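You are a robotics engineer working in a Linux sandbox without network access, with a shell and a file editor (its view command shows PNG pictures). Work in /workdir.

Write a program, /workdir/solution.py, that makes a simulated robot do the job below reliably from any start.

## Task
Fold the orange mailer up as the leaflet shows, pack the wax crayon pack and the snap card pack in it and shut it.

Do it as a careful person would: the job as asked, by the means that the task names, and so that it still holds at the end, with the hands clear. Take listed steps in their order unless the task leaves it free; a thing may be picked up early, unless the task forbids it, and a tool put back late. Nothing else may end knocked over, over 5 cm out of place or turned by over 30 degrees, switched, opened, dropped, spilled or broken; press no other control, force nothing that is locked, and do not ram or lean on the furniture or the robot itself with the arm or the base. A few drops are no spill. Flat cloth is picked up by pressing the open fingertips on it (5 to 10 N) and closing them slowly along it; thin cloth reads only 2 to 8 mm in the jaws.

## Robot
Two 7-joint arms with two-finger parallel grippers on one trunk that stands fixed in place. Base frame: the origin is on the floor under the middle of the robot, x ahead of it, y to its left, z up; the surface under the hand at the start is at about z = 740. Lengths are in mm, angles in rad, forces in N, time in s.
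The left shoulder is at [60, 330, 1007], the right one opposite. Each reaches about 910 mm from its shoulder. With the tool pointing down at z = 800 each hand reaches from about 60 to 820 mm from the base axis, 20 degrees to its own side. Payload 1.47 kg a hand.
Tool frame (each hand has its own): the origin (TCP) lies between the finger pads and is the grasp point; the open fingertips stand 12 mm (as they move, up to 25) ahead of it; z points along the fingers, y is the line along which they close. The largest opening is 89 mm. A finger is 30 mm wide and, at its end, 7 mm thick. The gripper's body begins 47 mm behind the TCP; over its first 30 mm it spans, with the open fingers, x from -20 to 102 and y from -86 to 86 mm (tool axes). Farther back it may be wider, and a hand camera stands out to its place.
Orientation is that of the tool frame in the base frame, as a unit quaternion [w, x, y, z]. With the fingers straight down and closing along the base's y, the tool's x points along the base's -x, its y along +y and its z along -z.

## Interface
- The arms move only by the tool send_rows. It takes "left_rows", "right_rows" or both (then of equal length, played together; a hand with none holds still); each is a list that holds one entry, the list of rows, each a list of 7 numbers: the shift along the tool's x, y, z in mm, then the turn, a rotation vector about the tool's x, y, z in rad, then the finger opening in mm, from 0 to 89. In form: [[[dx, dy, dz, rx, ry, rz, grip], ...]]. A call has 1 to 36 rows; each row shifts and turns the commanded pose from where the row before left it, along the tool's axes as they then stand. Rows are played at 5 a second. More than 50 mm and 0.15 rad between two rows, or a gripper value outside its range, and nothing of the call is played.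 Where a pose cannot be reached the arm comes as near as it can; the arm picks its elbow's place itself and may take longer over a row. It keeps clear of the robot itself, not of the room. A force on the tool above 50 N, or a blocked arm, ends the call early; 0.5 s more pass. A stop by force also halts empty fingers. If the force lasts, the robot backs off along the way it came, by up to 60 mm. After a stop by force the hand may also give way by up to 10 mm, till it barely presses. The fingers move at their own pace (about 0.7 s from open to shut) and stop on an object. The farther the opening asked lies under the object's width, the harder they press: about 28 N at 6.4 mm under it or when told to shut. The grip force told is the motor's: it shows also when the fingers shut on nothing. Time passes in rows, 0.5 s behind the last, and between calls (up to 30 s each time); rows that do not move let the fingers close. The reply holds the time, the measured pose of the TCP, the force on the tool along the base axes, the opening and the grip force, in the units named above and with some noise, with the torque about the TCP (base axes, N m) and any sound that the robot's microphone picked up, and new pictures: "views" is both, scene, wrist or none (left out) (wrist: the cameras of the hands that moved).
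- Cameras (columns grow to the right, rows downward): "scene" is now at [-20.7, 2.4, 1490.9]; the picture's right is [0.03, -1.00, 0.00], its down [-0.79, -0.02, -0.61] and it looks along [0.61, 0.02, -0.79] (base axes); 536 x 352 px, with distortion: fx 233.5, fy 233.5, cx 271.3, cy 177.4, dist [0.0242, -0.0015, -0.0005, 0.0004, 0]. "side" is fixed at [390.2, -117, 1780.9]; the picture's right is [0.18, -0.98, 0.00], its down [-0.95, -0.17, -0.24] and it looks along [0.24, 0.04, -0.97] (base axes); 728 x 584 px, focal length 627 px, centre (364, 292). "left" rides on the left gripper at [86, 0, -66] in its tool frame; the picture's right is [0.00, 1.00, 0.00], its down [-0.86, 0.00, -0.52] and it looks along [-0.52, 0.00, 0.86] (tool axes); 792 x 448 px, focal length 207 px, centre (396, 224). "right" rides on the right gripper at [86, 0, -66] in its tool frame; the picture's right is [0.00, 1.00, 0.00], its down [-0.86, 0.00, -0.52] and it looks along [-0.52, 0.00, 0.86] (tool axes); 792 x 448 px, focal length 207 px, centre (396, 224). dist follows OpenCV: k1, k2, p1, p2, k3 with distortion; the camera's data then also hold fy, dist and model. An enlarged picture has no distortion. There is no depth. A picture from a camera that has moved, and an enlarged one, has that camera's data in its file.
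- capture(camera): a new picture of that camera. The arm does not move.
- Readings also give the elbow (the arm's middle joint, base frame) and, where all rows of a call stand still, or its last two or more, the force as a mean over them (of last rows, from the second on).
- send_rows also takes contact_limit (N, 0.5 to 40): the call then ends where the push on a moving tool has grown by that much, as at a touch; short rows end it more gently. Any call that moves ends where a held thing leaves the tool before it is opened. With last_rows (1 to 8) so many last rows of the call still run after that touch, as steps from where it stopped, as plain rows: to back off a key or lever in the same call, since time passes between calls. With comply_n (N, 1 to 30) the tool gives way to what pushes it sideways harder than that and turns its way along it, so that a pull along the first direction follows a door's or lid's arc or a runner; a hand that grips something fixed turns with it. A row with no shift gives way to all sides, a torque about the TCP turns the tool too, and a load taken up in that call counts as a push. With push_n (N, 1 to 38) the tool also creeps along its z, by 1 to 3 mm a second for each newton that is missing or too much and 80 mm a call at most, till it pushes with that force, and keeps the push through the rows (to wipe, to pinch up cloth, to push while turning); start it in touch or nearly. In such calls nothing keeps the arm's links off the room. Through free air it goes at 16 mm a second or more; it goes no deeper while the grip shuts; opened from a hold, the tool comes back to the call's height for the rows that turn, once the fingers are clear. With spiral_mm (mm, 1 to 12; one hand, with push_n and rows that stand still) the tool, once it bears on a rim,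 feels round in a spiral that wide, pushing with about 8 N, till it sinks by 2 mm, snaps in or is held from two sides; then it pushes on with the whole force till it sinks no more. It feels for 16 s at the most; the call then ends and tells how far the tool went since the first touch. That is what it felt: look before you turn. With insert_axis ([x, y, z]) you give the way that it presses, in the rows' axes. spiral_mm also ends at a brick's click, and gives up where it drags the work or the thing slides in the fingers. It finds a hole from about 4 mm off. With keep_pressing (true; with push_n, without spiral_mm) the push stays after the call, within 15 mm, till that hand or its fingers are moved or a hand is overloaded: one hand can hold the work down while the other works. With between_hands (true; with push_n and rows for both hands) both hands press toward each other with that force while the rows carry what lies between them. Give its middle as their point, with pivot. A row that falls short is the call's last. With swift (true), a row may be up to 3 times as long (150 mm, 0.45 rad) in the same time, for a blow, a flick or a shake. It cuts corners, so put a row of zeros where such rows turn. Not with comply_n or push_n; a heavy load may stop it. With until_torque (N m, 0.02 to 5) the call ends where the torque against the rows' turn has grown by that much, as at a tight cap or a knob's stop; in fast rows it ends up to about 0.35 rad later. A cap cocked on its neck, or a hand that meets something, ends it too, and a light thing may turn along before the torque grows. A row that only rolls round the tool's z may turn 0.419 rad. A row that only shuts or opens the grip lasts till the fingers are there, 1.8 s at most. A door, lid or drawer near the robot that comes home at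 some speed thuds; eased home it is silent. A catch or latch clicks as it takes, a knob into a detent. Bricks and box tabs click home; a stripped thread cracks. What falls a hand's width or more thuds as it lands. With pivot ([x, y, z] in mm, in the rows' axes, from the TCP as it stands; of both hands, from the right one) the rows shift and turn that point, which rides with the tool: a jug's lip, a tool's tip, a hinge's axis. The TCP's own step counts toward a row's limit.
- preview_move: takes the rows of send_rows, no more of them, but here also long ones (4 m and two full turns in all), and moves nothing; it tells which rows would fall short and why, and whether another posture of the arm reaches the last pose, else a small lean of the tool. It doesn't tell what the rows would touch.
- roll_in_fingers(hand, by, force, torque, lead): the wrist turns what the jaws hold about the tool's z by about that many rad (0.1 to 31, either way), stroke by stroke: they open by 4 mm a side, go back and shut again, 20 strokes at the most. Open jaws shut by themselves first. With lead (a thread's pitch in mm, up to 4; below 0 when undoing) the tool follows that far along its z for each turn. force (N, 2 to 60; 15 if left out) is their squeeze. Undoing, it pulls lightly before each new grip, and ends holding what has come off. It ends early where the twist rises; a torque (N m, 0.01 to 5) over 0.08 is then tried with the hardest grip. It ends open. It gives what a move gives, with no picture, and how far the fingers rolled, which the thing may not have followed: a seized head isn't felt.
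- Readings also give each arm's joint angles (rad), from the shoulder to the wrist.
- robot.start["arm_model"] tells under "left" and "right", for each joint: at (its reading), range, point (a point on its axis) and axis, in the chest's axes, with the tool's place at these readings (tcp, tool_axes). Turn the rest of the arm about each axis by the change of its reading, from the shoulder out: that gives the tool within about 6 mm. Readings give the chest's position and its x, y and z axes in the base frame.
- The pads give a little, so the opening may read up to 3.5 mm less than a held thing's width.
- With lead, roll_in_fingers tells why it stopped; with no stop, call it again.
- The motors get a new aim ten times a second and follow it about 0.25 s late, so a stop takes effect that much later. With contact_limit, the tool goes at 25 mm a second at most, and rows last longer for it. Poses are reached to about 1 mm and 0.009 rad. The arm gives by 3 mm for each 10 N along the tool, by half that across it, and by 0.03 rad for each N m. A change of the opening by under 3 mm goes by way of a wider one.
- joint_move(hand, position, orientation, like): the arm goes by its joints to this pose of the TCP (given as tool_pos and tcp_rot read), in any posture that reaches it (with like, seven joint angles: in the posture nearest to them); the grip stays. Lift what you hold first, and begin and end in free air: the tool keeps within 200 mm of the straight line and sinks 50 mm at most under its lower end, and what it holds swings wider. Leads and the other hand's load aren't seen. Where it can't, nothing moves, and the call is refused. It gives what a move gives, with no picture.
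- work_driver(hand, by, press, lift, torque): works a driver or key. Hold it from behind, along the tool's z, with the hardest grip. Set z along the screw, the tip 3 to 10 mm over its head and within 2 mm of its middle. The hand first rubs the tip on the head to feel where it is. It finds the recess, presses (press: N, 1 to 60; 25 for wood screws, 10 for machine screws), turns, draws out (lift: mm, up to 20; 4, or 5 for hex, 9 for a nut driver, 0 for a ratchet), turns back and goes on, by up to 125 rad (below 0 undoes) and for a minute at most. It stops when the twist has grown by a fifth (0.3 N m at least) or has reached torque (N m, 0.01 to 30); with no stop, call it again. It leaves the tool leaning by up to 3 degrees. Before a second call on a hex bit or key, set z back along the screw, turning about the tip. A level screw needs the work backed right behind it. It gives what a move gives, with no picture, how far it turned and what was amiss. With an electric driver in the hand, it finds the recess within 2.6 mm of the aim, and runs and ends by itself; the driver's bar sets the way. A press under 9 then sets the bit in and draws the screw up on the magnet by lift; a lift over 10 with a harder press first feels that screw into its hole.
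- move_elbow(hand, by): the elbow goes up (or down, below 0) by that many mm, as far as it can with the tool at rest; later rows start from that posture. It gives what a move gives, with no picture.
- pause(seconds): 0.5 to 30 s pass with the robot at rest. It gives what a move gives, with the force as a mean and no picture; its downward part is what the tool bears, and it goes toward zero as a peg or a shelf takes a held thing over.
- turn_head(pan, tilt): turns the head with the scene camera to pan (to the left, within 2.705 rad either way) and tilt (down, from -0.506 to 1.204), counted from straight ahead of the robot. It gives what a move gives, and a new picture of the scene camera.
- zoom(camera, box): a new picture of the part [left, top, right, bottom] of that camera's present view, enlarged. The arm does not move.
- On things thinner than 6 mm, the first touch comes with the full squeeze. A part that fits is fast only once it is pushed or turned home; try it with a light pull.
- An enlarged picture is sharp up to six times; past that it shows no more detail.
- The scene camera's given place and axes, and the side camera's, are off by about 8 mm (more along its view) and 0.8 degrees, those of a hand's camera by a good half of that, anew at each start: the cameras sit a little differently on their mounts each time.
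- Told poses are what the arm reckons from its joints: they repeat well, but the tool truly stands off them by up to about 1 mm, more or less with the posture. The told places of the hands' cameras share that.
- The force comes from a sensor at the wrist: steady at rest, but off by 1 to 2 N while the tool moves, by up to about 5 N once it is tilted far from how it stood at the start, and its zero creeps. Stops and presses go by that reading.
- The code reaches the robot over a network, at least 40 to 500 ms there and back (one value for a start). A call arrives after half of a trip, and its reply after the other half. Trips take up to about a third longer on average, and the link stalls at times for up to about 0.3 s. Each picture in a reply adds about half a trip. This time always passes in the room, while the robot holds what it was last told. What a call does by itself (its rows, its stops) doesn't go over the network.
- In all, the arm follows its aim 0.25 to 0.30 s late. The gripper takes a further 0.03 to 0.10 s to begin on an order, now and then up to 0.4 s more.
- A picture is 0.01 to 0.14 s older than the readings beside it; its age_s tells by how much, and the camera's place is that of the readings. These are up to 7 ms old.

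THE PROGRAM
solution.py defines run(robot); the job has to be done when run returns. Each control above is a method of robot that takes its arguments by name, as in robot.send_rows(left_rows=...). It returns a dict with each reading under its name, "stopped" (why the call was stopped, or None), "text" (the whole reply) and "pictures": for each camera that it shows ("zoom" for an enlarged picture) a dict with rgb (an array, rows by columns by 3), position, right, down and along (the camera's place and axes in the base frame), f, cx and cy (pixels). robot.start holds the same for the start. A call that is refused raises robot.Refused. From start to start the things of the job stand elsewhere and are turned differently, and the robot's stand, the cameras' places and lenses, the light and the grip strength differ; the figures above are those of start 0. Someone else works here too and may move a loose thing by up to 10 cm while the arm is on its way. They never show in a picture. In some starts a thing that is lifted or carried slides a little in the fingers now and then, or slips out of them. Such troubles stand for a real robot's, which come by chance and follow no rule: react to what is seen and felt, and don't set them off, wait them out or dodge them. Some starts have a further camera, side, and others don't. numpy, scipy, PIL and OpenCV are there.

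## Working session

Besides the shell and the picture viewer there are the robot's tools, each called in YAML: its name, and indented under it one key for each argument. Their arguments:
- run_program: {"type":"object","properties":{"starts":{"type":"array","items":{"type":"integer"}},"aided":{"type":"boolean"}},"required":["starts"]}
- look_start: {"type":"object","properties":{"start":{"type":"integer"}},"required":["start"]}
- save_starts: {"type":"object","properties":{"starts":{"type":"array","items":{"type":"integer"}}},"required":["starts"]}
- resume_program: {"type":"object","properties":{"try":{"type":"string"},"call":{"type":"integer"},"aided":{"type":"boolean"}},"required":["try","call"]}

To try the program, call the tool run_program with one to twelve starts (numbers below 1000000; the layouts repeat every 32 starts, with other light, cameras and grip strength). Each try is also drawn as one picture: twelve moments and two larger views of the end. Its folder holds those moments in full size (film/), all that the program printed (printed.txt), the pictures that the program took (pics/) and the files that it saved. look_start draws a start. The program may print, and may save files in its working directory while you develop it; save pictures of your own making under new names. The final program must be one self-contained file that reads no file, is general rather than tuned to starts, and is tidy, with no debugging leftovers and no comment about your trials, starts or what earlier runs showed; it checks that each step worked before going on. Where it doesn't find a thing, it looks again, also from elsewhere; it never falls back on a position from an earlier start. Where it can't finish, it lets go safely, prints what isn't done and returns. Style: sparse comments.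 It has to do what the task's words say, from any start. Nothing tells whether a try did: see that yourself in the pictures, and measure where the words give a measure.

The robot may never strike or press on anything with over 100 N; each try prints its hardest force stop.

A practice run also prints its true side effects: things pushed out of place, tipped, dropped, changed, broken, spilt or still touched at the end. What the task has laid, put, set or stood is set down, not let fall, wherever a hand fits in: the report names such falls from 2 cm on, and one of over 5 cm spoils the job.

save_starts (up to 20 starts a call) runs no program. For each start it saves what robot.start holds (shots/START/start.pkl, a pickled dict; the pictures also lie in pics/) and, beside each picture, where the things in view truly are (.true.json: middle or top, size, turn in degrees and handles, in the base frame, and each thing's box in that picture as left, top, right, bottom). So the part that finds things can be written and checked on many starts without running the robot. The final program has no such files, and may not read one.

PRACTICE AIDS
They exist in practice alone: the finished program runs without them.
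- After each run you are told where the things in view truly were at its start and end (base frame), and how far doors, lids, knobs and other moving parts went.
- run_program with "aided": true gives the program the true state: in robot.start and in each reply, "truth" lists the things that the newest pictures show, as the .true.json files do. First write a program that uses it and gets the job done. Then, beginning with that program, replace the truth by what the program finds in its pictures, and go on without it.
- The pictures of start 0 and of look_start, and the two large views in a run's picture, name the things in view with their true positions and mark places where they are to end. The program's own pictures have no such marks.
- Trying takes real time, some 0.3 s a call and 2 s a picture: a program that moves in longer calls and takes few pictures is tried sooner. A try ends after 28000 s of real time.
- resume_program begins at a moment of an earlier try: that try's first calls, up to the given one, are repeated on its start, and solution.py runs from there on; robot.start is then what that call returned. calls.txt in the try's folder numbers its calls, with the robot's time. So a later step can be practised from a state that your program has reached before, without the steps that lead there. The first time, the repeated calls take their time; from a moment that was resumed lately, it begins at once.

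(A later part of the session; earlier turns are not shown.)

```bash
cd /workdir; ls; ls dev runs; cat mk.sh show.sh; cat dev/core.py
```

```text
__pycache__
dev
mk.sh
pics
runs
shots
show.sh
solution.py
start0
tmp
dev:
cage.py
core.py
devtools.py
e1.py
e10.py
e11.py
e2.py
e3.py
e4.py
e5.py
e6.py
e7.py
e8.py
e9.py
lib0.py
util.py
walls.py

runs:
003_start0
004_start1
005_start15
006_start15
007_start15
008_start16
009_start16
010_start16
011_start16
012_start16
013_start14
013_start15
013_start25
014_start14
014_start15
014_start25
015_start16
016_start0
017_start0
018_start0
019_start0
020_start0
021_start0
#!/bin/bash
cd /workdir; f=""; for n in core devtools "$@"; do f="$f dev/$n.py"; done; cat $f > solution.py; python3 -m py_compile solution.py
#!/bin/bash
cd /workdir; date; n=$(ls runs | tail -1 | cut -c1-3); n=${1:-$n}
for d in runs/${n}_*; do echo "== $d"; grep -v '^STOP stopped in row.*changed by as much\|^jm' $d/log.txt | cut -c1-230; done
import numpy as np
import cv2
from scipy.spatial.transform import Rotation

HANDS = ('left', 'right')
UP = np.array([0.0, 0.0, 1.0])
GIVE = 0.46  # mm that a hand yields for each newton


class Failure(Exception):
    pass


def unit(v):
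    v = np.asarray(v, float)
    return v / np.linalg.norm(v)


def turn(vector):
    return Rotation.from_rotvec(vector).as_matrix()


def turn_vector(R):
    return Rotation.from_matrix(R).as_rotvec()


def axes(z, x):
    z = unit(z)
    x = unit(np.asarray(x, float) - z * (z @ x))
    return np.stack([x, np.cross(z, x), z], 1)


def cos(degrees):
    return np.cos(np.radians(degrees))


def sin(degrees):
    return np.sin(np.radians(degrees))


def wrap(degrees):
    return (degrees + 180) % 360 - 180


def steps(a, b, size):
    return np.linspace(a, b, max(1, int(np.ceil(abs(b - a) / size))) + 1)[1:]


def other(hand):
    return HANDS[hand == 'left']


def side_of(hand):
    return 1 if hand == 'left' else -1


def tip_reach(grip):
    """How far the fingertips stand ahead of the TCP at this opening."""
    return np.sqrt(55.0 ** 2 - (grip / 2 - 9) ** 2) - 29.9


def at_tip(tip, R, grip=0, x=0, y=0):
    """The pose that puts the point (x, y) of the fingertips' plane at tip."""
    return np.asarray(tip, float) - R @ [x, y, tip_reach(grip)], R, grip


def raised(pose, height):
    return pose[0] + height * UP, pose[1], pose[2]


def landing(pose, depth):
    """Poses that slow down to a pose from above and go on by depth."""
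    return [raised(pose, h) for h in (35, 16, 8, 5, 3, 1.5, 0, *steps(0, -depth, 2.5))]


class Frame:
    """Mailer axes: u along the front wall, v toward the lid, z up from the table."""

    def __init__(self, origin, yaw, mirror=1):
        self.origin, self.yaw, self.mirror = np.array(origin, float), yaw, mirror
        self.R = turn(UP * np.radians(yaw)) * [mirror, 1, 1]

    def point(self, *p):
        return self.origin + self.way(*p)

    def way(self, *d):
        return self.R @ np.ravel(d)

    def local(self, p):
        return (np.asarray(p) - self.origin) @ self.R

    def tool(self, z, x):
        return axes(self.way(z), self.way(x))

    def facing(self, direction):
        """The same frame, mirrored if need be so that u points this way."""
        return Frame(self.origin, self.yaw, self.mirror * np.sign(self.R[:, 0] @ direction))


class Chain:
    """Kinematics of one arm, used to choose postures away from the joint limits."""

    def __init__(self, start, hand):
        model = start['arm_model'][hand]
        chest, place = np.array(start['chest axes'], float).T, np.array(start['chest position'], float)
        self.hand, self.at = hand, np.array(model['at'])
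        self.low, self.high = np.array(model['range']).T
        self.points = np.array(model['point']) @ chest.T + place
        self.axes = np.array([unit(a) for a in np.array(model['axis']) @ chest.T])
        self.tcp = chest @ model['tcp'] + place
        self.tool = Rotation.from_matrix(chest @ np.array(model['tool_axes']).T).as_matrix()
        self.cross = [np.cross(np.eye(3), a) for a in self.axes]

    def forward(self, q):
        R, shift, points, ways = np.eye(3), np.zeros(3), np.empty((7, 3)), np.empty((7, 3))
        for i, (K, angle) in enumerate(zip(self.cross, q - self.at)):
            points[i], ways[i] = R @ self.points[i] + shift, R @ self.axes[i]
            R = R @ (np.eye(3) + np.sin(angle) * K + (1 - np.cos(angle)) * K @ K)
            shift = points[i] - R @ self.points[i]
        return R @ self.tcp + shift, R @ self.tool, points, ways

    def solve(self, p, R, q, rest):
        for i in range(40):
            at, now, points, ways = self.forward(q)
            error = np.r_[(p - at) / 300, turn_vector(R @ now.T)]
            if i > 8 and np.linalg.norm(error) < 1e-3:
                break
            J = np.vstack([np.cross(ways, at - points).T / 300, ways.T])
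            change = J.T @ np.linalg.solve(J @ J.T + 2e-3 * np.eye(6), error)
            if i < 8:
                change += (np.eye(7) - np.linalg.pinv(J) @ J) @ (0.3 * (rest - q))
            q = np.clip(q + change * min(1, 0.5 / max(1e-9, abs(change).max())), self.low + 0.03, self.high - 0.03)
        return q, np.linalg.norm(error)

    def posture(self, p, R):
        reach = p - self.points[0]
        rest = np.array([-side_of(self.hand) * np.arctan2(reach[1], reach[0]), 0.3, 0, 1.6, 0, 1.2, 0])
        found = [self.solve(p, R, rest + [0, 0, 0, 0, q5, 0, q7], rest) for q7 in (0, -2, 2) for q5 in (0, -1.2, 1.2)]

        def cost(item):
            q, error = item
            return (100 * (error > 2e-3) + error + abs(q[2]) + 0.5 * abs(q[4]) + 0.3 * abs(q[6])
                    + 3 * max(0, abs(q[6]) - 2.6) + 2 * (q[5] < 0))
        return min(found, key=cost)[0]


class Arms:
    """Moves the hands through absolute poses (position, axes, opening)."""

    def __init__(self, robot):
        self.robot, self.last = robot, robot.start
        self.chains = {h: Chain(robot.start, h) for h in HANDS}
        self.aim = {h: (*self.pose(h), float(np.clip(self.opening(h), 0, 89))) for h in HANDS}

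    def pose(self, hand):
        w, x, y, z = self.last[hand + '_tcp_rot']
        return np.array(self.last[hand + '_tool_pos'], float), Rotation.from_quat([x, y, z, w]).as_matrix()

    def tip(self, hand):
        p, R = self.pose(hand)
        return p + R[:, 2] * tip_reach(self.opening(hand))

    def force(self, hand):
        return np.array(self.last[hand + '_contact_force'], float)

    def opening(self, hand):
        return self.last[hand + '_opening']

    def note(self, reply):
        self.last = reply
        return reply

    def wait(self, seconds):
        self.note(self.robot.pause(seconds=seconds))

    def path(self, hand, poses, step=45, angle=0.14):
        p, R, grip = self.aim[hand]
        path = []
        for q, Q, opening in poses:
            twist = turn_vector(R.T @ Q)
            count = max(np.linalg.norm(q - p) / step, np.linalg.norm(twist) / angle)
            path += [(p + (q - p) * k, R @ turn(twist * k), opening) for k in steps(0, 1, 1 / max(count, 1))]
            p, R = q, Q
        return path

    def play(self, paths, **options):
        """Plays the hands' paths together; False if the robot stopped them."""
        length = max(map(len, paths.values()))
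        for first in range(0, length, 36):
            rows = {}
            for hand, path in paths.items():
                rows[hand + '_rows'] = [[]]
                for i in range(first, min(first + 36, length)):
                    (p, R, _), (q, Q, grip) = self.aim[hand], path[min(i, len(path) - 1)]
                    rows[hand + '_rows'][0].append([*map(float, (*R.T @ (q - p), *turn_vector(R.T @ Q), grip))])
                    self.aim[hand] = q, Q, grip
            if self.note(self.robot.send_rows(**rows, **options))['stopped']:
                for hand in paths:
                    self.aim[hand] = (*self.pose(hand), self.aim[hand][2])
                return False
        return True

    def go(self, hand, *poses, step=45, angle=0.14, **options):
        return self.play({hand: self.path(hand, poses, step, angle)}, **options)

    def shifted(self, hand, by=(0, 0, 0), grip=None):
        p, R, opening = self.aim[hand]
        return p + by, R, opening if grip is None else grip

    def shift(self, hand, by=(0, 0, 0), grip=None, **options):
        return self.go(hand, self.shifted(hand, by, grip), **options)

    def swing(self, hand, pose):
        """Goes to a pose in free air by the joints, in a posture with room to move on."""
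        p, R, _ = pose
        x, y, z, w = map(float, Rotation.from_matrix(R).as_quat())
        like = self.chains[hand].posture(p, R)
        self.note(self.robot.joint_move(hand=hand, position=[*map(float, p)], orientation=[w, x, y, z],
                                        like=[*map(float, like)]))
        self.aim[hand] = p, R, self.aim[hand][2]

    def together(self, poses, step=45, angle=0.14, **options):
        return self.play({h: self.path(h, p, step, angle) for h, p in poses.items()}, **options)

    def press(self, hand, pose, newtons):
        """Comes down on the card at this pose and bears on it."""
        self.go(hand, *landing(pose, GIVE * newtons))
        force = self.force(hand)
        if force[2] < 0.7 * newtons:
            self.shift(hand, -UP * min(4, GIVE * (newtons - force[2])))
```

```bash
cd /workdir; cat dev/devtools.py dev/cage.py dev/walls.py dev/e10.py dev/e11.py dev/util.py
```

```text
# ---- dev tools
import time, re, builtins
np.set_printoptions(precision=1, suppress=True, linewidth=200)
_log = open('log.txt', 'w', buffering=1)
def log(*a): builtins.print(re.sub(r'\[ +', '[', re.sub(' +', ' ', ' '.join(map(str, a)))), file=_log)
SHORT={'front wall':'FW','back wall':'BW','left front ear':'LFE','right front ear':'RFE','left back ear':'LBE','right back ear':'RBE','left outer wall':'LO','right outer wall':'RO','left wall top':'LT','right wall top':'RT','left inner wall':'LI','right inner wall':'RI','left lid wing':'LW','right lid wing':'RW','tuck flap':'TF'}
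def truth(r): return {t['name']:t for t in r.get('truth',[])}
def ang(r):
    T=truth(r); s=''
    m=T.get('orange mailer')
    if m: s+='%d,%d,%d y%d t%d | '%(*m['centre'],m['yaw'],m['tilt'])
    return s+' '.join('%s=%.0f'%(SHORT.get(n[14:],n[14:]),t['now']) for n,t in sorted(T.items()) if 'now' in t and abs(t['now'])>0.5)
def true_frame(A):
    m=truth(A.last)['orange mailer']; return Frame([*m['centre'][:2],740],m['yaw'])
def st(A,F,tag='',hands=HANDS):
    r=A.last; s='%s t=%.0f'%(tag,r['t'])
    for h in hands:
        e=np.linalg.norm(A.pose(h)[0]-A.aim[h][0])
        s+=' %s%s F%s'%(h[0].upper(),np.round(F.local(A.tip(h))).astype(int),A.force(h)@F.R)+(' e%.0f'%e if e>2 else '')+(' o%.1f'%A.opening(h) if A.opening(h)>0.5 else '')
    snd=[l for l in re.split(r'[\n;]',r.get('text','')) if re.search('sound|click|thud',l)]
    log(s,'|',ang(r),r.get('stopped') or '',*snd)
def shot(A,cam,P,half,name=None):
    pic=A.robot.start['pictures'][cam] if cam=='side' else A.robot.capture(camera=cam)['pictures'][cam]
    d=np.asarray(P)-pic['position']; z=d@pic['along']; u=pic['f']*(d@pic['right'])/z+pic['cx']; v=pic['f']*(d@pic['down'])/z+pic['cy']
    H,W=pic['rgb'].shape[:2]; w=min(half*pic['f']/z,W/2); h=w*H/W
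    u=np.clip(u,w,W-w); v=np.clip(v,h,H-h)
    return A.robot.zoom(camera=cam,box=[int(u-w),int(v-h),int(u+w),int(v+h)])

# Fingertip places in pairs of opposite inner corners of the blank's outline, each with its way out.
CAGES = [[((s * 149.5, -74.5), (s, -1)), (far, (-s, 1))]
         for s in (1, -1) for far in ((-s * 149.5, 74.5), (-s * 85, 245.5))]
PIVOT = (0, 40, 0)


def frames_between(a, b):
    start, end, twist = a.point(PIVOT), b.point(PIVOT), wrap(b.yaw - a.yaw)
    count = max(np.linalg.norm(end - start) / 14, abs(twist) / 3.5, 1)
    return [frame_at(start + (end - start) * k, a.yaw + twist * k) for k in steps(0, 1, 1 / count)]


def frame_at(pivot, yaw):
    return Frame(pivot - Frame((0, 0, 0), yaw).way(PIVOT), yaw)


def route(F, goal, edge):
    """The blank turns while it lies well on the table, and only then goes over the edge."""
    stops = [F, goal]
    if abs(wrap(goal.yaw - F.yaw)) > 8:
        pivot = np.array([min(F.point(PIVOT)[0], edge + 160), goal.point(PIVOT)[1], F.origin[2]])
        stops[1:1] = frame_at(pivot, F.yaw), frame_at(pivot, goal.yaw)
    return [F] + [f for a, b in zip(stops, stops[1:]) for f in frames_between(a, b)]


def reachable_part(A, frames, corners, edge):
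    off = {h: False for h in HANDS}
    for i, F in enumerate(frames):
        tips = {h: F.point(*corners[h][0], 0) for h in HANDS}
        for h in HANDS:
            reach = np.linalg.norm((tips[h] - A.chains[h].points[0])[:2])
            if not 230 < reach < 695 or (off[h] and tips[h][0] > edge - 20):
                return i
            off[h] |= tips[h][0] < edge - 25
        if tips['left'][1] - tips['right'][1] < 125:
            return i
    return len(frames)


def cage_stroke(A, F, goal, edge):
    frames = route(F, goal, edge)
    options = [dict(zip(HANDS, pair[::k])) for pair in CAGES for k in (1, -1)]
    corners = max(options, key=lambda c: reachable_part(A, frames, c, edge))
    log('stroke', reachable_part(A, frames, corners, edge), len(frames), corners)
    frames = frames[:reachable_part(A, frames, corners, edge)]
    middle, tools = frames[len(frames) // 2], {}
    for h in HANDS:
        away = middle.point(*corners[h][0], 0) - A.chains[h].points[0]
        tools[h] = [0, np.sign(away @ middle.way(0, 1, 0)), 0]

    def pose(h, G, z, out=0):
        spot, way = corners[h]
        return at_tip(G.point(*np.add(spot, out * np.array(way)), z), G.tool(-UP, tools[h]))
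    for h in HANDS:
        A.swing(h, pose(h, F, 120, 8))
    A.together({h: landing(pose(h, F, 0, 8), 1.8) for h in HANDS})
    st(A, F, 'down')
    height = {h: max(F.local(A.tip(h))[2], -0.5) - 0.7 for h in HANDS}; log(height)
    A.together({h: [pose(h, F, height[h], out) for out in (8, 5, 2, 0)] for h in HANDS})
    for k in range(0, len(frames), 8):
        ok = A.together({h: [pose(h, G, height[h]) for G in frames[k:k + 8]] for h in HANDS})
        st(A, frames[k:k + 8][-1], 'moved %s %.0f' % (frames[k:k + 8][-1].origin[:2], frames[k:k + 8][-1].yaw))
        if not ok: break
    A.together({h: [A.shifted(h, 120 * UP)] for h in HANDS})

def wall_tool(F, s, e):
    """Tool axes that point at the front (s = -1) or back (1) wall from outside, e degrees downward."""
    return F.tool([0, -s * cos(e), -sin(e)], [1, 0, 0])


def on_wall(F, s, u, a, r, out):
    """The point r up a wall that is folded by a degrees, and out from its middle plane."""
    return F.point(u, s * (57 + r * cos(a) + out * sin(a)), 1.3 + r * sin(a) - out * cos(a))


def under_edge(F, s, u, a, e, length, below=13, grip=0):
    R = wall_tool(F, s, e)
    upper = F.way(0, -s * sin(e), cos(e))
    return at_tip(on_wall(F, s, u, a, length, 1.3) + 20 * R[:, 2] - below * upper, R, grip)


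def on_face(F, s, u, a, e, r):
    return at_tip(on_wall(F, s, u, a, r, 1.3 + 6 * abs(cos(a - e))), wall_tool(F, s, e))


def astride(F, u, a, grip=0, r=36):
    return at_tip(on_wall(F, -1, u, a, r, 0), wall_tool(F, -1, a), grip)


def scoop_front(A, F, front, back):
    R = wall_tool(F, 1, 60)
    A.swing(back, at_tip(F.point(-35, 70, 130), R))
    start = under_edge(F, -1, -45, -6, 45, 62, -18, 36)
    out = F.way(0, -30, 0)
    A.swing(front, (start[0] + out + 130 * UP, *start[1:]))
    A.press(back, at_tip(F.point(-35, 42, 5.5), R), 20); st(A, F, 'hold')
    A.go(front, (start[0] + out + 50 * UP, *start[1:]), (start[0] + out, *start[1:]), start); st(A, F, 'under')
    A.go(front, *[under_edge(F, -1, -45, a, 45, 62, -18, 36) for a in steps(-6, 45, 7)]); st(A, F, 'a45')
    A.go(front, *[astride(F, -45, 45, g) for g in (30, 20, 10, 0, 0, 0)]); st(A, F, 'pinch')
    A.go(front, *[astride(F, -45, a) for a in steps(45, 90, 7)]); st(A, F, 'a90')
    A.shift(back, F.way(0, 40, 130)); st(A, F, 'free')


def carry(A, hand, F, goal, lift=3):
    p, R, grip = A.aim[hand]
    place, tool = F.local(p), F.R.T @ R
    frames = [Frame(G.origin, G.yaw, F.mirror) for G in frames_between(F, goal)]
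    A.go(hand, *[(G.point(place) + lift * UP * (G is not frames[-1]), G.R @ tool, grip) for G in [F] + frames + frames[-1:]])
    st(A, frames[-1], 'carried %s %.0f' % (goal.origin[:2], goal.yaw))
    return frames[-1]


def fold_walls(A, F, front, back):
    R = wall_tool(F, 1, 45)
    A.swing(back, at_tip(F.point(0, 90, 130), R))
    A.press(back, at_tip(F.point(0, 42, 6.7), R), 20); st(A, F, 'hold')
    A.go(front, *[astride(F, -45, a) for a in steps(90, 50, 8)], astride(F, -45, 45, 20), astride(F, -45, 45, 20), astride(F, -45, 45, 20, 85)); st(A, F, 'let go')
    A.go(front, on_face(F, -1, 0, 30, 45, 85), *[under_edge(F, -1, 0, a, 45, 62) for a in steps(26, 60, 9)],
         *[on_face(F, -1, 0, a, 45, 40) for a in steps(66, 135, 9)]); st(A, F, 'a135')
    for a in (148, 156, 162):
        A.go(front, on_face(F, -1, 0, a, 45, 40)); st(A, F, 'a%d' % a)
    A.shift(back, F.way(0, 0, 25), step=5); st(A, F, 'released')
    p, Q, _ = under_edge(F, 1, -45, -2, 45, 229.5)
    A.go(back, A.shifted(back, F.way(0, 40, 40)), (p + F.way(0, 35, 70), Q, 0), (p + F.way(0, 35, 0), Q, 0), (p, Q, 0)); st(A, F, 'under')
    A.go(back, *[under_edge(F, 1, -45, a, 45, 229.5) for a in steps(-2, 60, 6)]); st(A, F, 'b60')
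    A.go(back, *[on_face(F, 1, -45, a, 45, 207) for a in steps(60, 100, 8)]); st(A, F, 'b100')
    A.go(back, *[on_face(F, 1, -45, a, 45, 207) for a in steps(100, 50, 10)], on_face(F, 1, -45, 25, 30, 207)); st(A, F, 'off')
    A.go(back, at_tip(F.point(0, 145, 28), wall_tool(F, 1, 30))); st(A, F, 'low')
    A.go(back, on_face(F, 1, 0, 70, 30, 40), step=15); st(A, F, 'b70')
    A.go(back, *[on_face(F, 1, 0, a, 30 + (a - 70) * 15 / 65, 40) for a in steps(70, 135, 9)]); st(A, F, 'b135')
    for a in (148, 156, 162, 168):
        A.go(back, on_face(F, 1, 0, a, 45, 40)); st(A, F, 'b%d' % a)
    shot(A, 'scene', F.point(0, 0, 50), 250)
    A.wait(10); st(A, F, 'held')
    A.together({h: [on_face(F, s, 0, a, 45, 40) for a in steps(160, 70, 12)] + [at_tip(F.point(0, s * 190, 70), wall_tool(F, s, 45))] for h, s in ((front, -1), (back, 1))}); st(A, F, 'done')
    shot(A, 'scene', F.point(0, 0, 50), 250)

def run(robot):
    A = Arms(robot); t0 = time.time(); F = true_frame(A); edge = 348
    s = 1 if abs(F.yaw) < 90 else -1
    back = HANDS[s < 0]; front = other(back)
    G = Frame([edge + 72, -20 * s, 740], -90 + 40 * s)
    for i in range(3):
        cage_stroke(A, F, G, edge); F = true_frame(A)
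        if abs(wrap(F.yaw - G.yaw)) < 5 and abs(F.origin[0] - G.origin[0]) < 10: break
    else: return
    F = F.facing([1, 0, 0])
    scoop_front(A, F, front, back)
    F = carry(A, front, F, Frame([edge + 110, -40 * s, 740], -90 + 115 * s))
    fold_walls(A, F, front, back)
    log(time.time() - t0)

def run(robot):
    A = Arms(robot); edge=348; s=-1
    log(robot.start['text'][:900])
    F = Frame([edge + 110, -40 * s, 740], -90 + 115 * s).facing([1,0,0])
    A.aim['left'] = (*A.aim['left'][:2], 0)
    A.go('left', *[astride(F, -45, a) for a in steps(90, 50, 8)], astride(F, -45, 45, 20)); log(A.last['text'][:1200])
    p, Q, _ = under_edge(F, 1, -45, -2, 45, 229.5)
    A.go('right', A.shifted('right', F.way(0, 40, 40)), (p + F.way(0, 35, 70), Q, 0), (p + F.way(0, 35, 0), Q, 0), (p, Q, 0)); log(A.last['text'][:1200])
    shot(A, 'scene', F.point(0, 0, 50), 900)
import json,glob,numpy as np,cv2,sys,os
def load(f):
    p=json.load(open(f.replace('.png','.json')))
    for k in('position','right','down','along'): p[k]=np.array(p[k])
    p['rgb']=cv2.imread(f)[...,::-1].copy(); return p
def proj(p,P):
    d=P-np.asarray(p['position']); z=d@np.asarray(p['along']); x=d@np.asarray(p['right'])/z; y=d@np.asarray(p['down'])/z
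    if 'dist' in p:
        k1,k2,p1,p2,k3=p['dist']; r2=x*x+y*y; g=1+k1*r2+k2*r2*r2+k3*r2**3
        x,y=x*g+2*p1*x*y+p2*(r2+2*x*x), y*g+p1*(r2+2*y*y)+2*p2*x*y
    return np.stack([p['f']*x+p['cx'],p.get('fy',p['f'])*y+p['cy']],-1)
def plane(p,o,eu,ev,ur,vr,s):
    us=np.arange(ur[0],ur[1],1/s); vs=np.arange(vr[1],vr[0],-1/s)
    P=np.asarray(o,float)+us[None,:,None]*np.asarray(eu,float)+vs[:,None,None]*np.asarray(ev,float)
    uv=proj(p,P).astype(np.float32)
    return cv2.remap(p['rgb'],uv[...,0],uv[...,1],cv2.INTER_LINEAR)
def grid(im,ur,vr,s,step=10,lab=20):
    im=im.copy(); ov=im.copy()
    for u in range(int(np.ceil(ur[0]/step))*step,int(ur[1]),step):
        x=int(round((u-ur[0])*s)); cv2.line(ov,(x,0),(x,im.shape[0]),(0,0,255) if u%50==0 else (255,255,255),1)
    for v in range(int(np.ceil(vr[0]/step))*step,int(vr[1]),step):
        y=int(round((vr[1]-v)*s)); cv2.line(ov,(0,y),(im.shape[1],y),(0,0,255) if v%50==0 else (255,255,255),1)
    im=cv2.addWeighted(im,0.7,ov,0.3,0)
    for u in range(int(np.ceil(ur[0]/lab))*lab,int(ur[1]),lab): cv2.putText(im,str(u),(int((u-ur[0])*s)-10,12),0,0.4,(255,255,0),1)
    for v in range(int(np.ceil(vr[0]/lab))*lab,int(vr[1]),lab): cv2.putText(im,str(v),(2,int((vr[1]-v)*s)+4),0,0.4,(255,255,0),1)
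    return im
def sheet(files,out,cols=3,w=640):
    ims=[]
    for f in files:
        i=cv2.imread(f); i=cv2.resize(i,(w,int(i.shape[0]*w/i.shape[1])),interpolation=cv2.INTER_AREA); cv2.putText(i,os.path.basename(f)[:-4],(4,16),0,0.55,(0,255,255),1); ims.append(i)
    H=max(i.shape[0] for i in ims); ims=[np.pad(i,((0,H-i.shape[0]),(0,0),(0,0))) for i in ims]
    while len(ims)%cols: ims.append(np.zeros_like(ims[0]))
    cv2.imwrite(out,np.vstack([np.hstack(ims[k:k+cols]) for k in range(0,len(ims),cols)]))
```

View /workdir/start0/pics/000_scene.png

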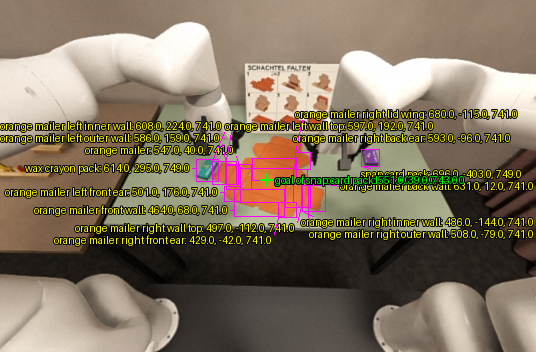

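```bash
cd /workdir; ls runs/020_start0 runs/020_start0/* | head -60; ./show.sh 020; ls tmp pics; cat shots/0/pics/*side*.true.json | head -c 5000
```

```text
runs/020_start0/calls.txt
runs/020_start0/film.png
runs/020_start0/log.txt
runs/020_start0/printed.txt
runs/020_start0/solution.py

runs/020_start0:
calls.txt
film
film.png
log.txt
pics
printed.txt
solution.py

runs/020_start0/film:
00_0s.png
01_16s.png
02_21s.png
03_35s.png
04_45s.png
05_60s.png
06_66s.png
07_78s.png
08_84s.png
09_92s.png
10_104s.png
11_107s.png

runs/020_start0/pics:
000_left.json
000_left.png
000_right.json
000_right.png
000_scene.json
000_scene.png
000_side.json
000_side.png
050_scene.json
050_scene.png
051_zoom.json
051_zoom.png
055_scene.json
055_scene.png
056_zoom.json
056_zoom.png
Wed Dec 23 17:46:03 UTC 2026
== runs/020_start0
stroke 19 19 {'left': ((-149.5, 74.5), (-1, 1)), 'right': ((149.5, -74.5), (1, -1))}
down t=12 L[-158 83 0] F[0.1 -1.3 3.4] e2 R[157 -82 0] F[1.1 0.2 4.2] e2 | 547,40,741 y-108 t0 | 
{'left': np.float64(-0.2585911054967027), 'right': np.float64(-0.5585424773834802)}
moved [470.7 8.7] -111 t=16 L[-148 73 0] F[-1.2 -1.9 3.8] R[151 -74 0] F[2.8 1.1 4.5] | 473,6,742 y-110 t0 | 
moved [454.4 20. ] -130 t=18 L[-150 75 0] F[-1.9 1.2 1.9] R[150 -74 -1] F[0.9 -0.6 -0.2] | 457,17,742 y-129 t0 | 
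moved [420. 20.] -130 t=20 L[-150 74 0] F[-1.9 1.2 2.9] R[150 -75 -1] F[0.6 -0. 0. ] | 422,18,742 y-129 t0 | 
hold t=33 L[-45 -122 122] F[-0.3 0.6 0.1] R[-34 42 4] F[-5.4 -2.1 17.5] e8 | 421,19,741 y-129 t0 | RFE=1 
under t=35 L[-45 -92 -8] F[-0.3 0.9 0.1] o36.0 R[-34 42 4] F[-4.8 -1.9 17.3] e8 | 421,19,741 y-129 t0 | RFE=1 
a45 t=37 L[-45 -79 42] F[-0. -4.5 -0.4] e4 o36.7 R[-33 44 6] F[-5.5 -0.1 21.1] e10 | 423,18,753 y-129 t12 | BW=12 FW=10 LO=1 RFE=1 RO=2 
pinch t=45 L[-45 -78 29] F[0.8 4.1 -0.3] e4 o4.1 R[-33 44 5] F[-3.6 -0.7 17.3] e9 | 422,19,745 y-129 t4 | BW=4 FW=38 LO=1 RFE=1 RO=1 
a90 t=47 L[-45 -56 37] F[0.1 -0.1 0. ] o2.9 R[-33 43 4] F[-3.2 -1.4 16.5] e8 | 422,19,743 y-129 t2 | BW=2 FW=87 LO=1 RFE=1 RO=1 
free t=49 L[-45 -56 37] F[-0.2 -0.2 1.3] o2.9 R[-35 82 126] F[-0.1 0.1 -0.3] | 422,19,743 y-129 t2 | BW=2 FW=87 LO=1 RFE=1 RO=1 
carried [458. 40.] -205 t=54 L[-49 -54 40] F[0. 0. 0.8] e6 o2.9 R[46 90 126] F[0.1 0.2 -0.2] | 459,39,744 y158 t3 | BW=3 FW=86 RFE=1 
hold t=60 L[-49 -54 40] F[0.8 -0.6 0. ] e6 o2.9 R[0 41 6] F[-3.2 5.2 18.1] e9 | 459,40,744 y158 t3 | BW=3 FW=86 RFE=1 
let go t=62 L[-49 -54 40] F[1.4 -1.7 -0.2] e82 o2.9 R[0 41 6] F[-3.4 5.5 18.4] e9 | 459,40,744 y159 t3 | BW=3 FW=86 RFE=1 
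a135 t=63 L[-46 -56 38] F[-5. -0.2 -0.3] e49 o3.1 R[3 40 6] F[0.5 2. 15.2] e9 | 462,39,743 y158 t2 | BW=2 FW=87 RFE=1 
a148 t=64 L[-45 -56 34] F[-6.7 -1.5 5.6] e50 o3.1 R[3 39 6] F[0.4 1.8 15.3] e9 | 462,39,741 y158 t0 | FW=89 RFE=1 
a156 t=65 L[-44 -56 32] F[-7.6 -0.3 12.3] e51 o3.1 R[3 39 6] F[0.5 1.8 15.1] e9 | 462,39,741 y158 t0 | FW=89 RFE=1 
a162 t=66 L[-43 -56 29] F[-5.5 0.7 14.2] e51 o3.1 R[3 39 6] F[0.6 1.4 14.7] e9 | 462,39,741 y158 t0 | FW=89 RFE=1 
released t=68 L[-42 -56 29] F[-4. 0.7 13.2] e50 o3.1 R[0 42 22] F[-0.4 0.4 -0.3] | 463,40,741 y158 t0 | FW=89 RFE=1 
under t=73 L[-42 -56 29] F[-3. 0.7 12.3] e50 o3.1 R[-45 316 -5] F[-0.3 0.3 -0.2] e44 | 464,40,741 y158 t0 | FW=89 RFE=1 
b60 t=76 L[-42 -57 29] F[-2.6 1.1 12.3] e50 o3.1 R[-44 204 202] F[-0.3 0.3 -0.1] e44 | 464,40,741 y159 t0 | FW=89 RFE=1 
b100 t=78 L[-42 -57 29] F[-2.9 1.3 12.1] e50 o3.1 R[-45 61 233] F[-0.8 0. 0. ] e44 | 464,40,741 y159 t0 | FW=89 RFE=1 
off t=81 L[-42 -57 29] F[-2.2 0.9 11.3] e50 o3.1 R[-45 283 108] F[-0.1 0. 0. ] e44 | 464,40,741 y159 t0 | FW=89 RFE=1 
low t=82 L[-42 -57 28] F[-2.6 2.1 11.7] e50 o3.1 R[1 180 55] F[-0.5 -0.2 -0.1] e44 | 465,40,741 y159 t0 | FW=89 RFE=1 
b70 t=84 L[-42 -57 28] F[-1.7 0.9 10.8] e50 o3.1 R[0 112 63] F[-0.5 0.4 -0.2] e44 | 465,40,741 y159 t0 | FW=89 RFE=1 
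b135 t=87 L[-42 -57 28] F[-1.9 1. 10.2] e50 o3.1 R[0 65 57] F[-0.5 0. 0.2] e44 | 465,40,741 y159 t0 | FW=89 RFE=1 
b148 t=89 L[-42 -57 28] F[-2.2 0.7 10.6] e50 o3.1 R[0 60 51] F[-0.4 0.2 -0.1] e44 | 465,40,741 y159 t0 | FW=89 RFE=1 
b156 t=90 L[-42 -57 28] F[-2.6 0.6 11.1] e50 o3.1 R[0 57 47] F[-0.6 0.1 0. ] e44 | 465,40,741 y159 t0 | FW=89 RFE=1 
b162 t=91 L[-42 -57 28] F[-2.6 0.4 11. ] e50 o3.1 R[0 55 44] F[-0.5 0.2 -0.1] e44 | 465,40,741 y159 t0 | FW=89 RFE=1 
b168 t=92 L[-42 -57 28] F[-2. 0.6 10.4] e50 o3.1 R[0 54 40] F[-0.4 -0. -0.3] e43 | 465,40,741 y159 t0 | FW=89 RFE=1 
held t=104 L[-41 -57 28] F[-1.4 0.5 10.7] e49 o3.1 R[0 54 40] F[-0.4 0.2 -0.3] e44 | 465,40,741 y159 t0 | FW=89 RFE=1 
done t=106 L[-43 -63 62] F[-0. -0.1 -0.4] e151 o2.9 R[0 96 68] F[-0.2 -0.2 -0.2] e94 | 468,47,766 y160 t10 | BW=4 FW=80 lid=3 RFE=1 
240.12721490859985
pics:

tmp:
a.png
blank.png
grip.png
k.py
leaf.png
sides0.png
sides1.png
sides2.png
sides3.png
summ.py
top.py
tops0.png
tops1.png
{"time_s": 0.0, "things": [{"name": "orange mailer", "centre": [547.0, 40.0, 741.0], "size": [186.0, 113.0, 3.0], "yaw": -108.0, "tilt": 0, "foot_top_z": [740.0, 743.0], "box": [225, 291, 355, 402]}, {"name": "wax crayon pack", "centre": [614.0, 295.0, 749.0], "size": [95.0, 52.0, 18.0], "yaw": 163.0, "tilt": 0, "foot_top_z": [740.0, 758.0], "box": [123, 249, 180, 312]}, {"name": "orange mailer inside", "top": [551.0, 39.0, 743.0], "size": [142.0, 86.0], "yaw": -108.0}, {"name": "snap card pack", "centre": [696.0, -403.0, 749.0], "size": [82.0, 56.0, 19.0], "yaw": 177.0, "tilt": 0, "foot_top_z": [740.0, 759.0], "box": [541, 277, 584, 332]}, {"name": "orange mailer right inner wall", "centre": [486.0, -144.0, 741.0], "handles": [[478.0, -166.0, 741.0]], "moves": "turns", "axis": [-0.95, 0.32, 0.0], "pivot":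 [496.0, -115.0, 741.0], "now": 0.0, "shut_open": [90.0, 0.0]}, {"name": "orange mailer right wall top", "centre": [497.0, -112.0, 741.0], "moves": "turns", "axis": [-0.95, 0.32, 0.0], "pivot": [498.0, -108.0, 741.0], "now": 0.0, "shut_open": [90.0, 0.0], "box": [372, 362, 390, 389]}, {"name": "orange mailer right outer wall", "centre": [508.0, -79.0, 741.0], "moves": "turns", "axis": [-0.95, 0.32, 0.0], "pivot": [518.0, -48.0, 741.0], "now": -0.0, "shut_open": [90.0, 0.0], "box": [321, 342, 388, 406]}, {"name": "orange mailer right front ear", "centre": [429.0, -42.0, 741.0], "handles": [[426.0, -61.0, 741.0]], "moves": "turns", "axis": [-0.95, 0.32, 0.0], "pivot": [434.0, -17.0, 741.0], "now": -0.0, "shut_open": [90.0, 0.0], "box": [301, 402, 345, 441]}, {"name": "orange mailer right back ear", "centre": [593.0, -96.0, 741.0], "handles": [[583.0, -114.0, 741.0]], "moves": "turns", "axis": [-0.95, 0.32, 0.0], "pivot": [603.0, -73.0, 741.0], "now": 0.0, "shut_open": [90.0, 0.0], "box": [354, 310, 392, 353]}, {"name": "orange mailer left front ear", "centre": [501.0, 176.0, 741.0], "handles": [[511.0, 194.0, 741.0]], "moves": "turns", "axis": [0.95, -0.32, 0.0], "pivot": [491.0, 153.0, 741.0], "now": -0.0, "shut_open": [90.0, 0.0], "box": [186, 337, 225, 380]}, {"name": "orange mailer front wall", "centre": [464.0, 68.0, 741.0], "moves": "turns", "axis": [0.32, 0.95, 0.0], "pivot": [493.0, 58.0, 741.0], "now": 0.0, "shut_open": [90.0, 0.0], "box": [206, 349, 320, 435]}, {"name": "orange mailer left outer wall", "centre": [586.0, 159.0, 741.0], "moves": "turns", "axis": [0.95, -0.32, 0.0], "pivot": [576.0, 129.0, 741.0], "now": -0.0, "shut_open": [90.0, 0.0], "box": [192, 273, 259, 348]}, {"name": "orange mailer left wall top", "centre": [597.0, 192.0, 741.0], "moves": "turns",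 "axis": [0.95, -0.32, 0.0], "pivot": [596.0, 188.0, 741.0], "now": 0.0, "shut_open": [90.0, 0.0], "box": [191, 274, 227, 329]}, {"name": "orange mailer right lid wing", "centre": [680.0, -115.0, 741.0], "handles": [[683.0, -140.0, 741.0]], "moves": "turns", "axis": [-0.95, 0.32, 0.0], "pivot": [685.0, -92.0, 741.0], "now": 0.0, "shut_open": [90.0, 0.0], "box": [367, 257, 417, 308]}, {"name": "orange mailer left inner wall", "centre": [608.0, 224.0, 741.0], "handles": [[616.0, 246.0, 741.0]], "moves": "turns", "axis": [0.95, -0.32, 0.0], "pivot": [598.0, 195.0, 741.0], "now": 0.0, "shut_open": [90.0, 0.0], "box": [162, 259, 224, 327]}, {"name": "orange mailer back wall", "centre": [631.0, 12.0, 741.0], "moves": "turns", "axis": [-0.32, -0.95, 0.0], "pivot": [601.0, 22.0, 741.0], "now": -0.0, "shut_open": [90.0, 0.0], "box": [261, 261, 371, 341]}]}
```

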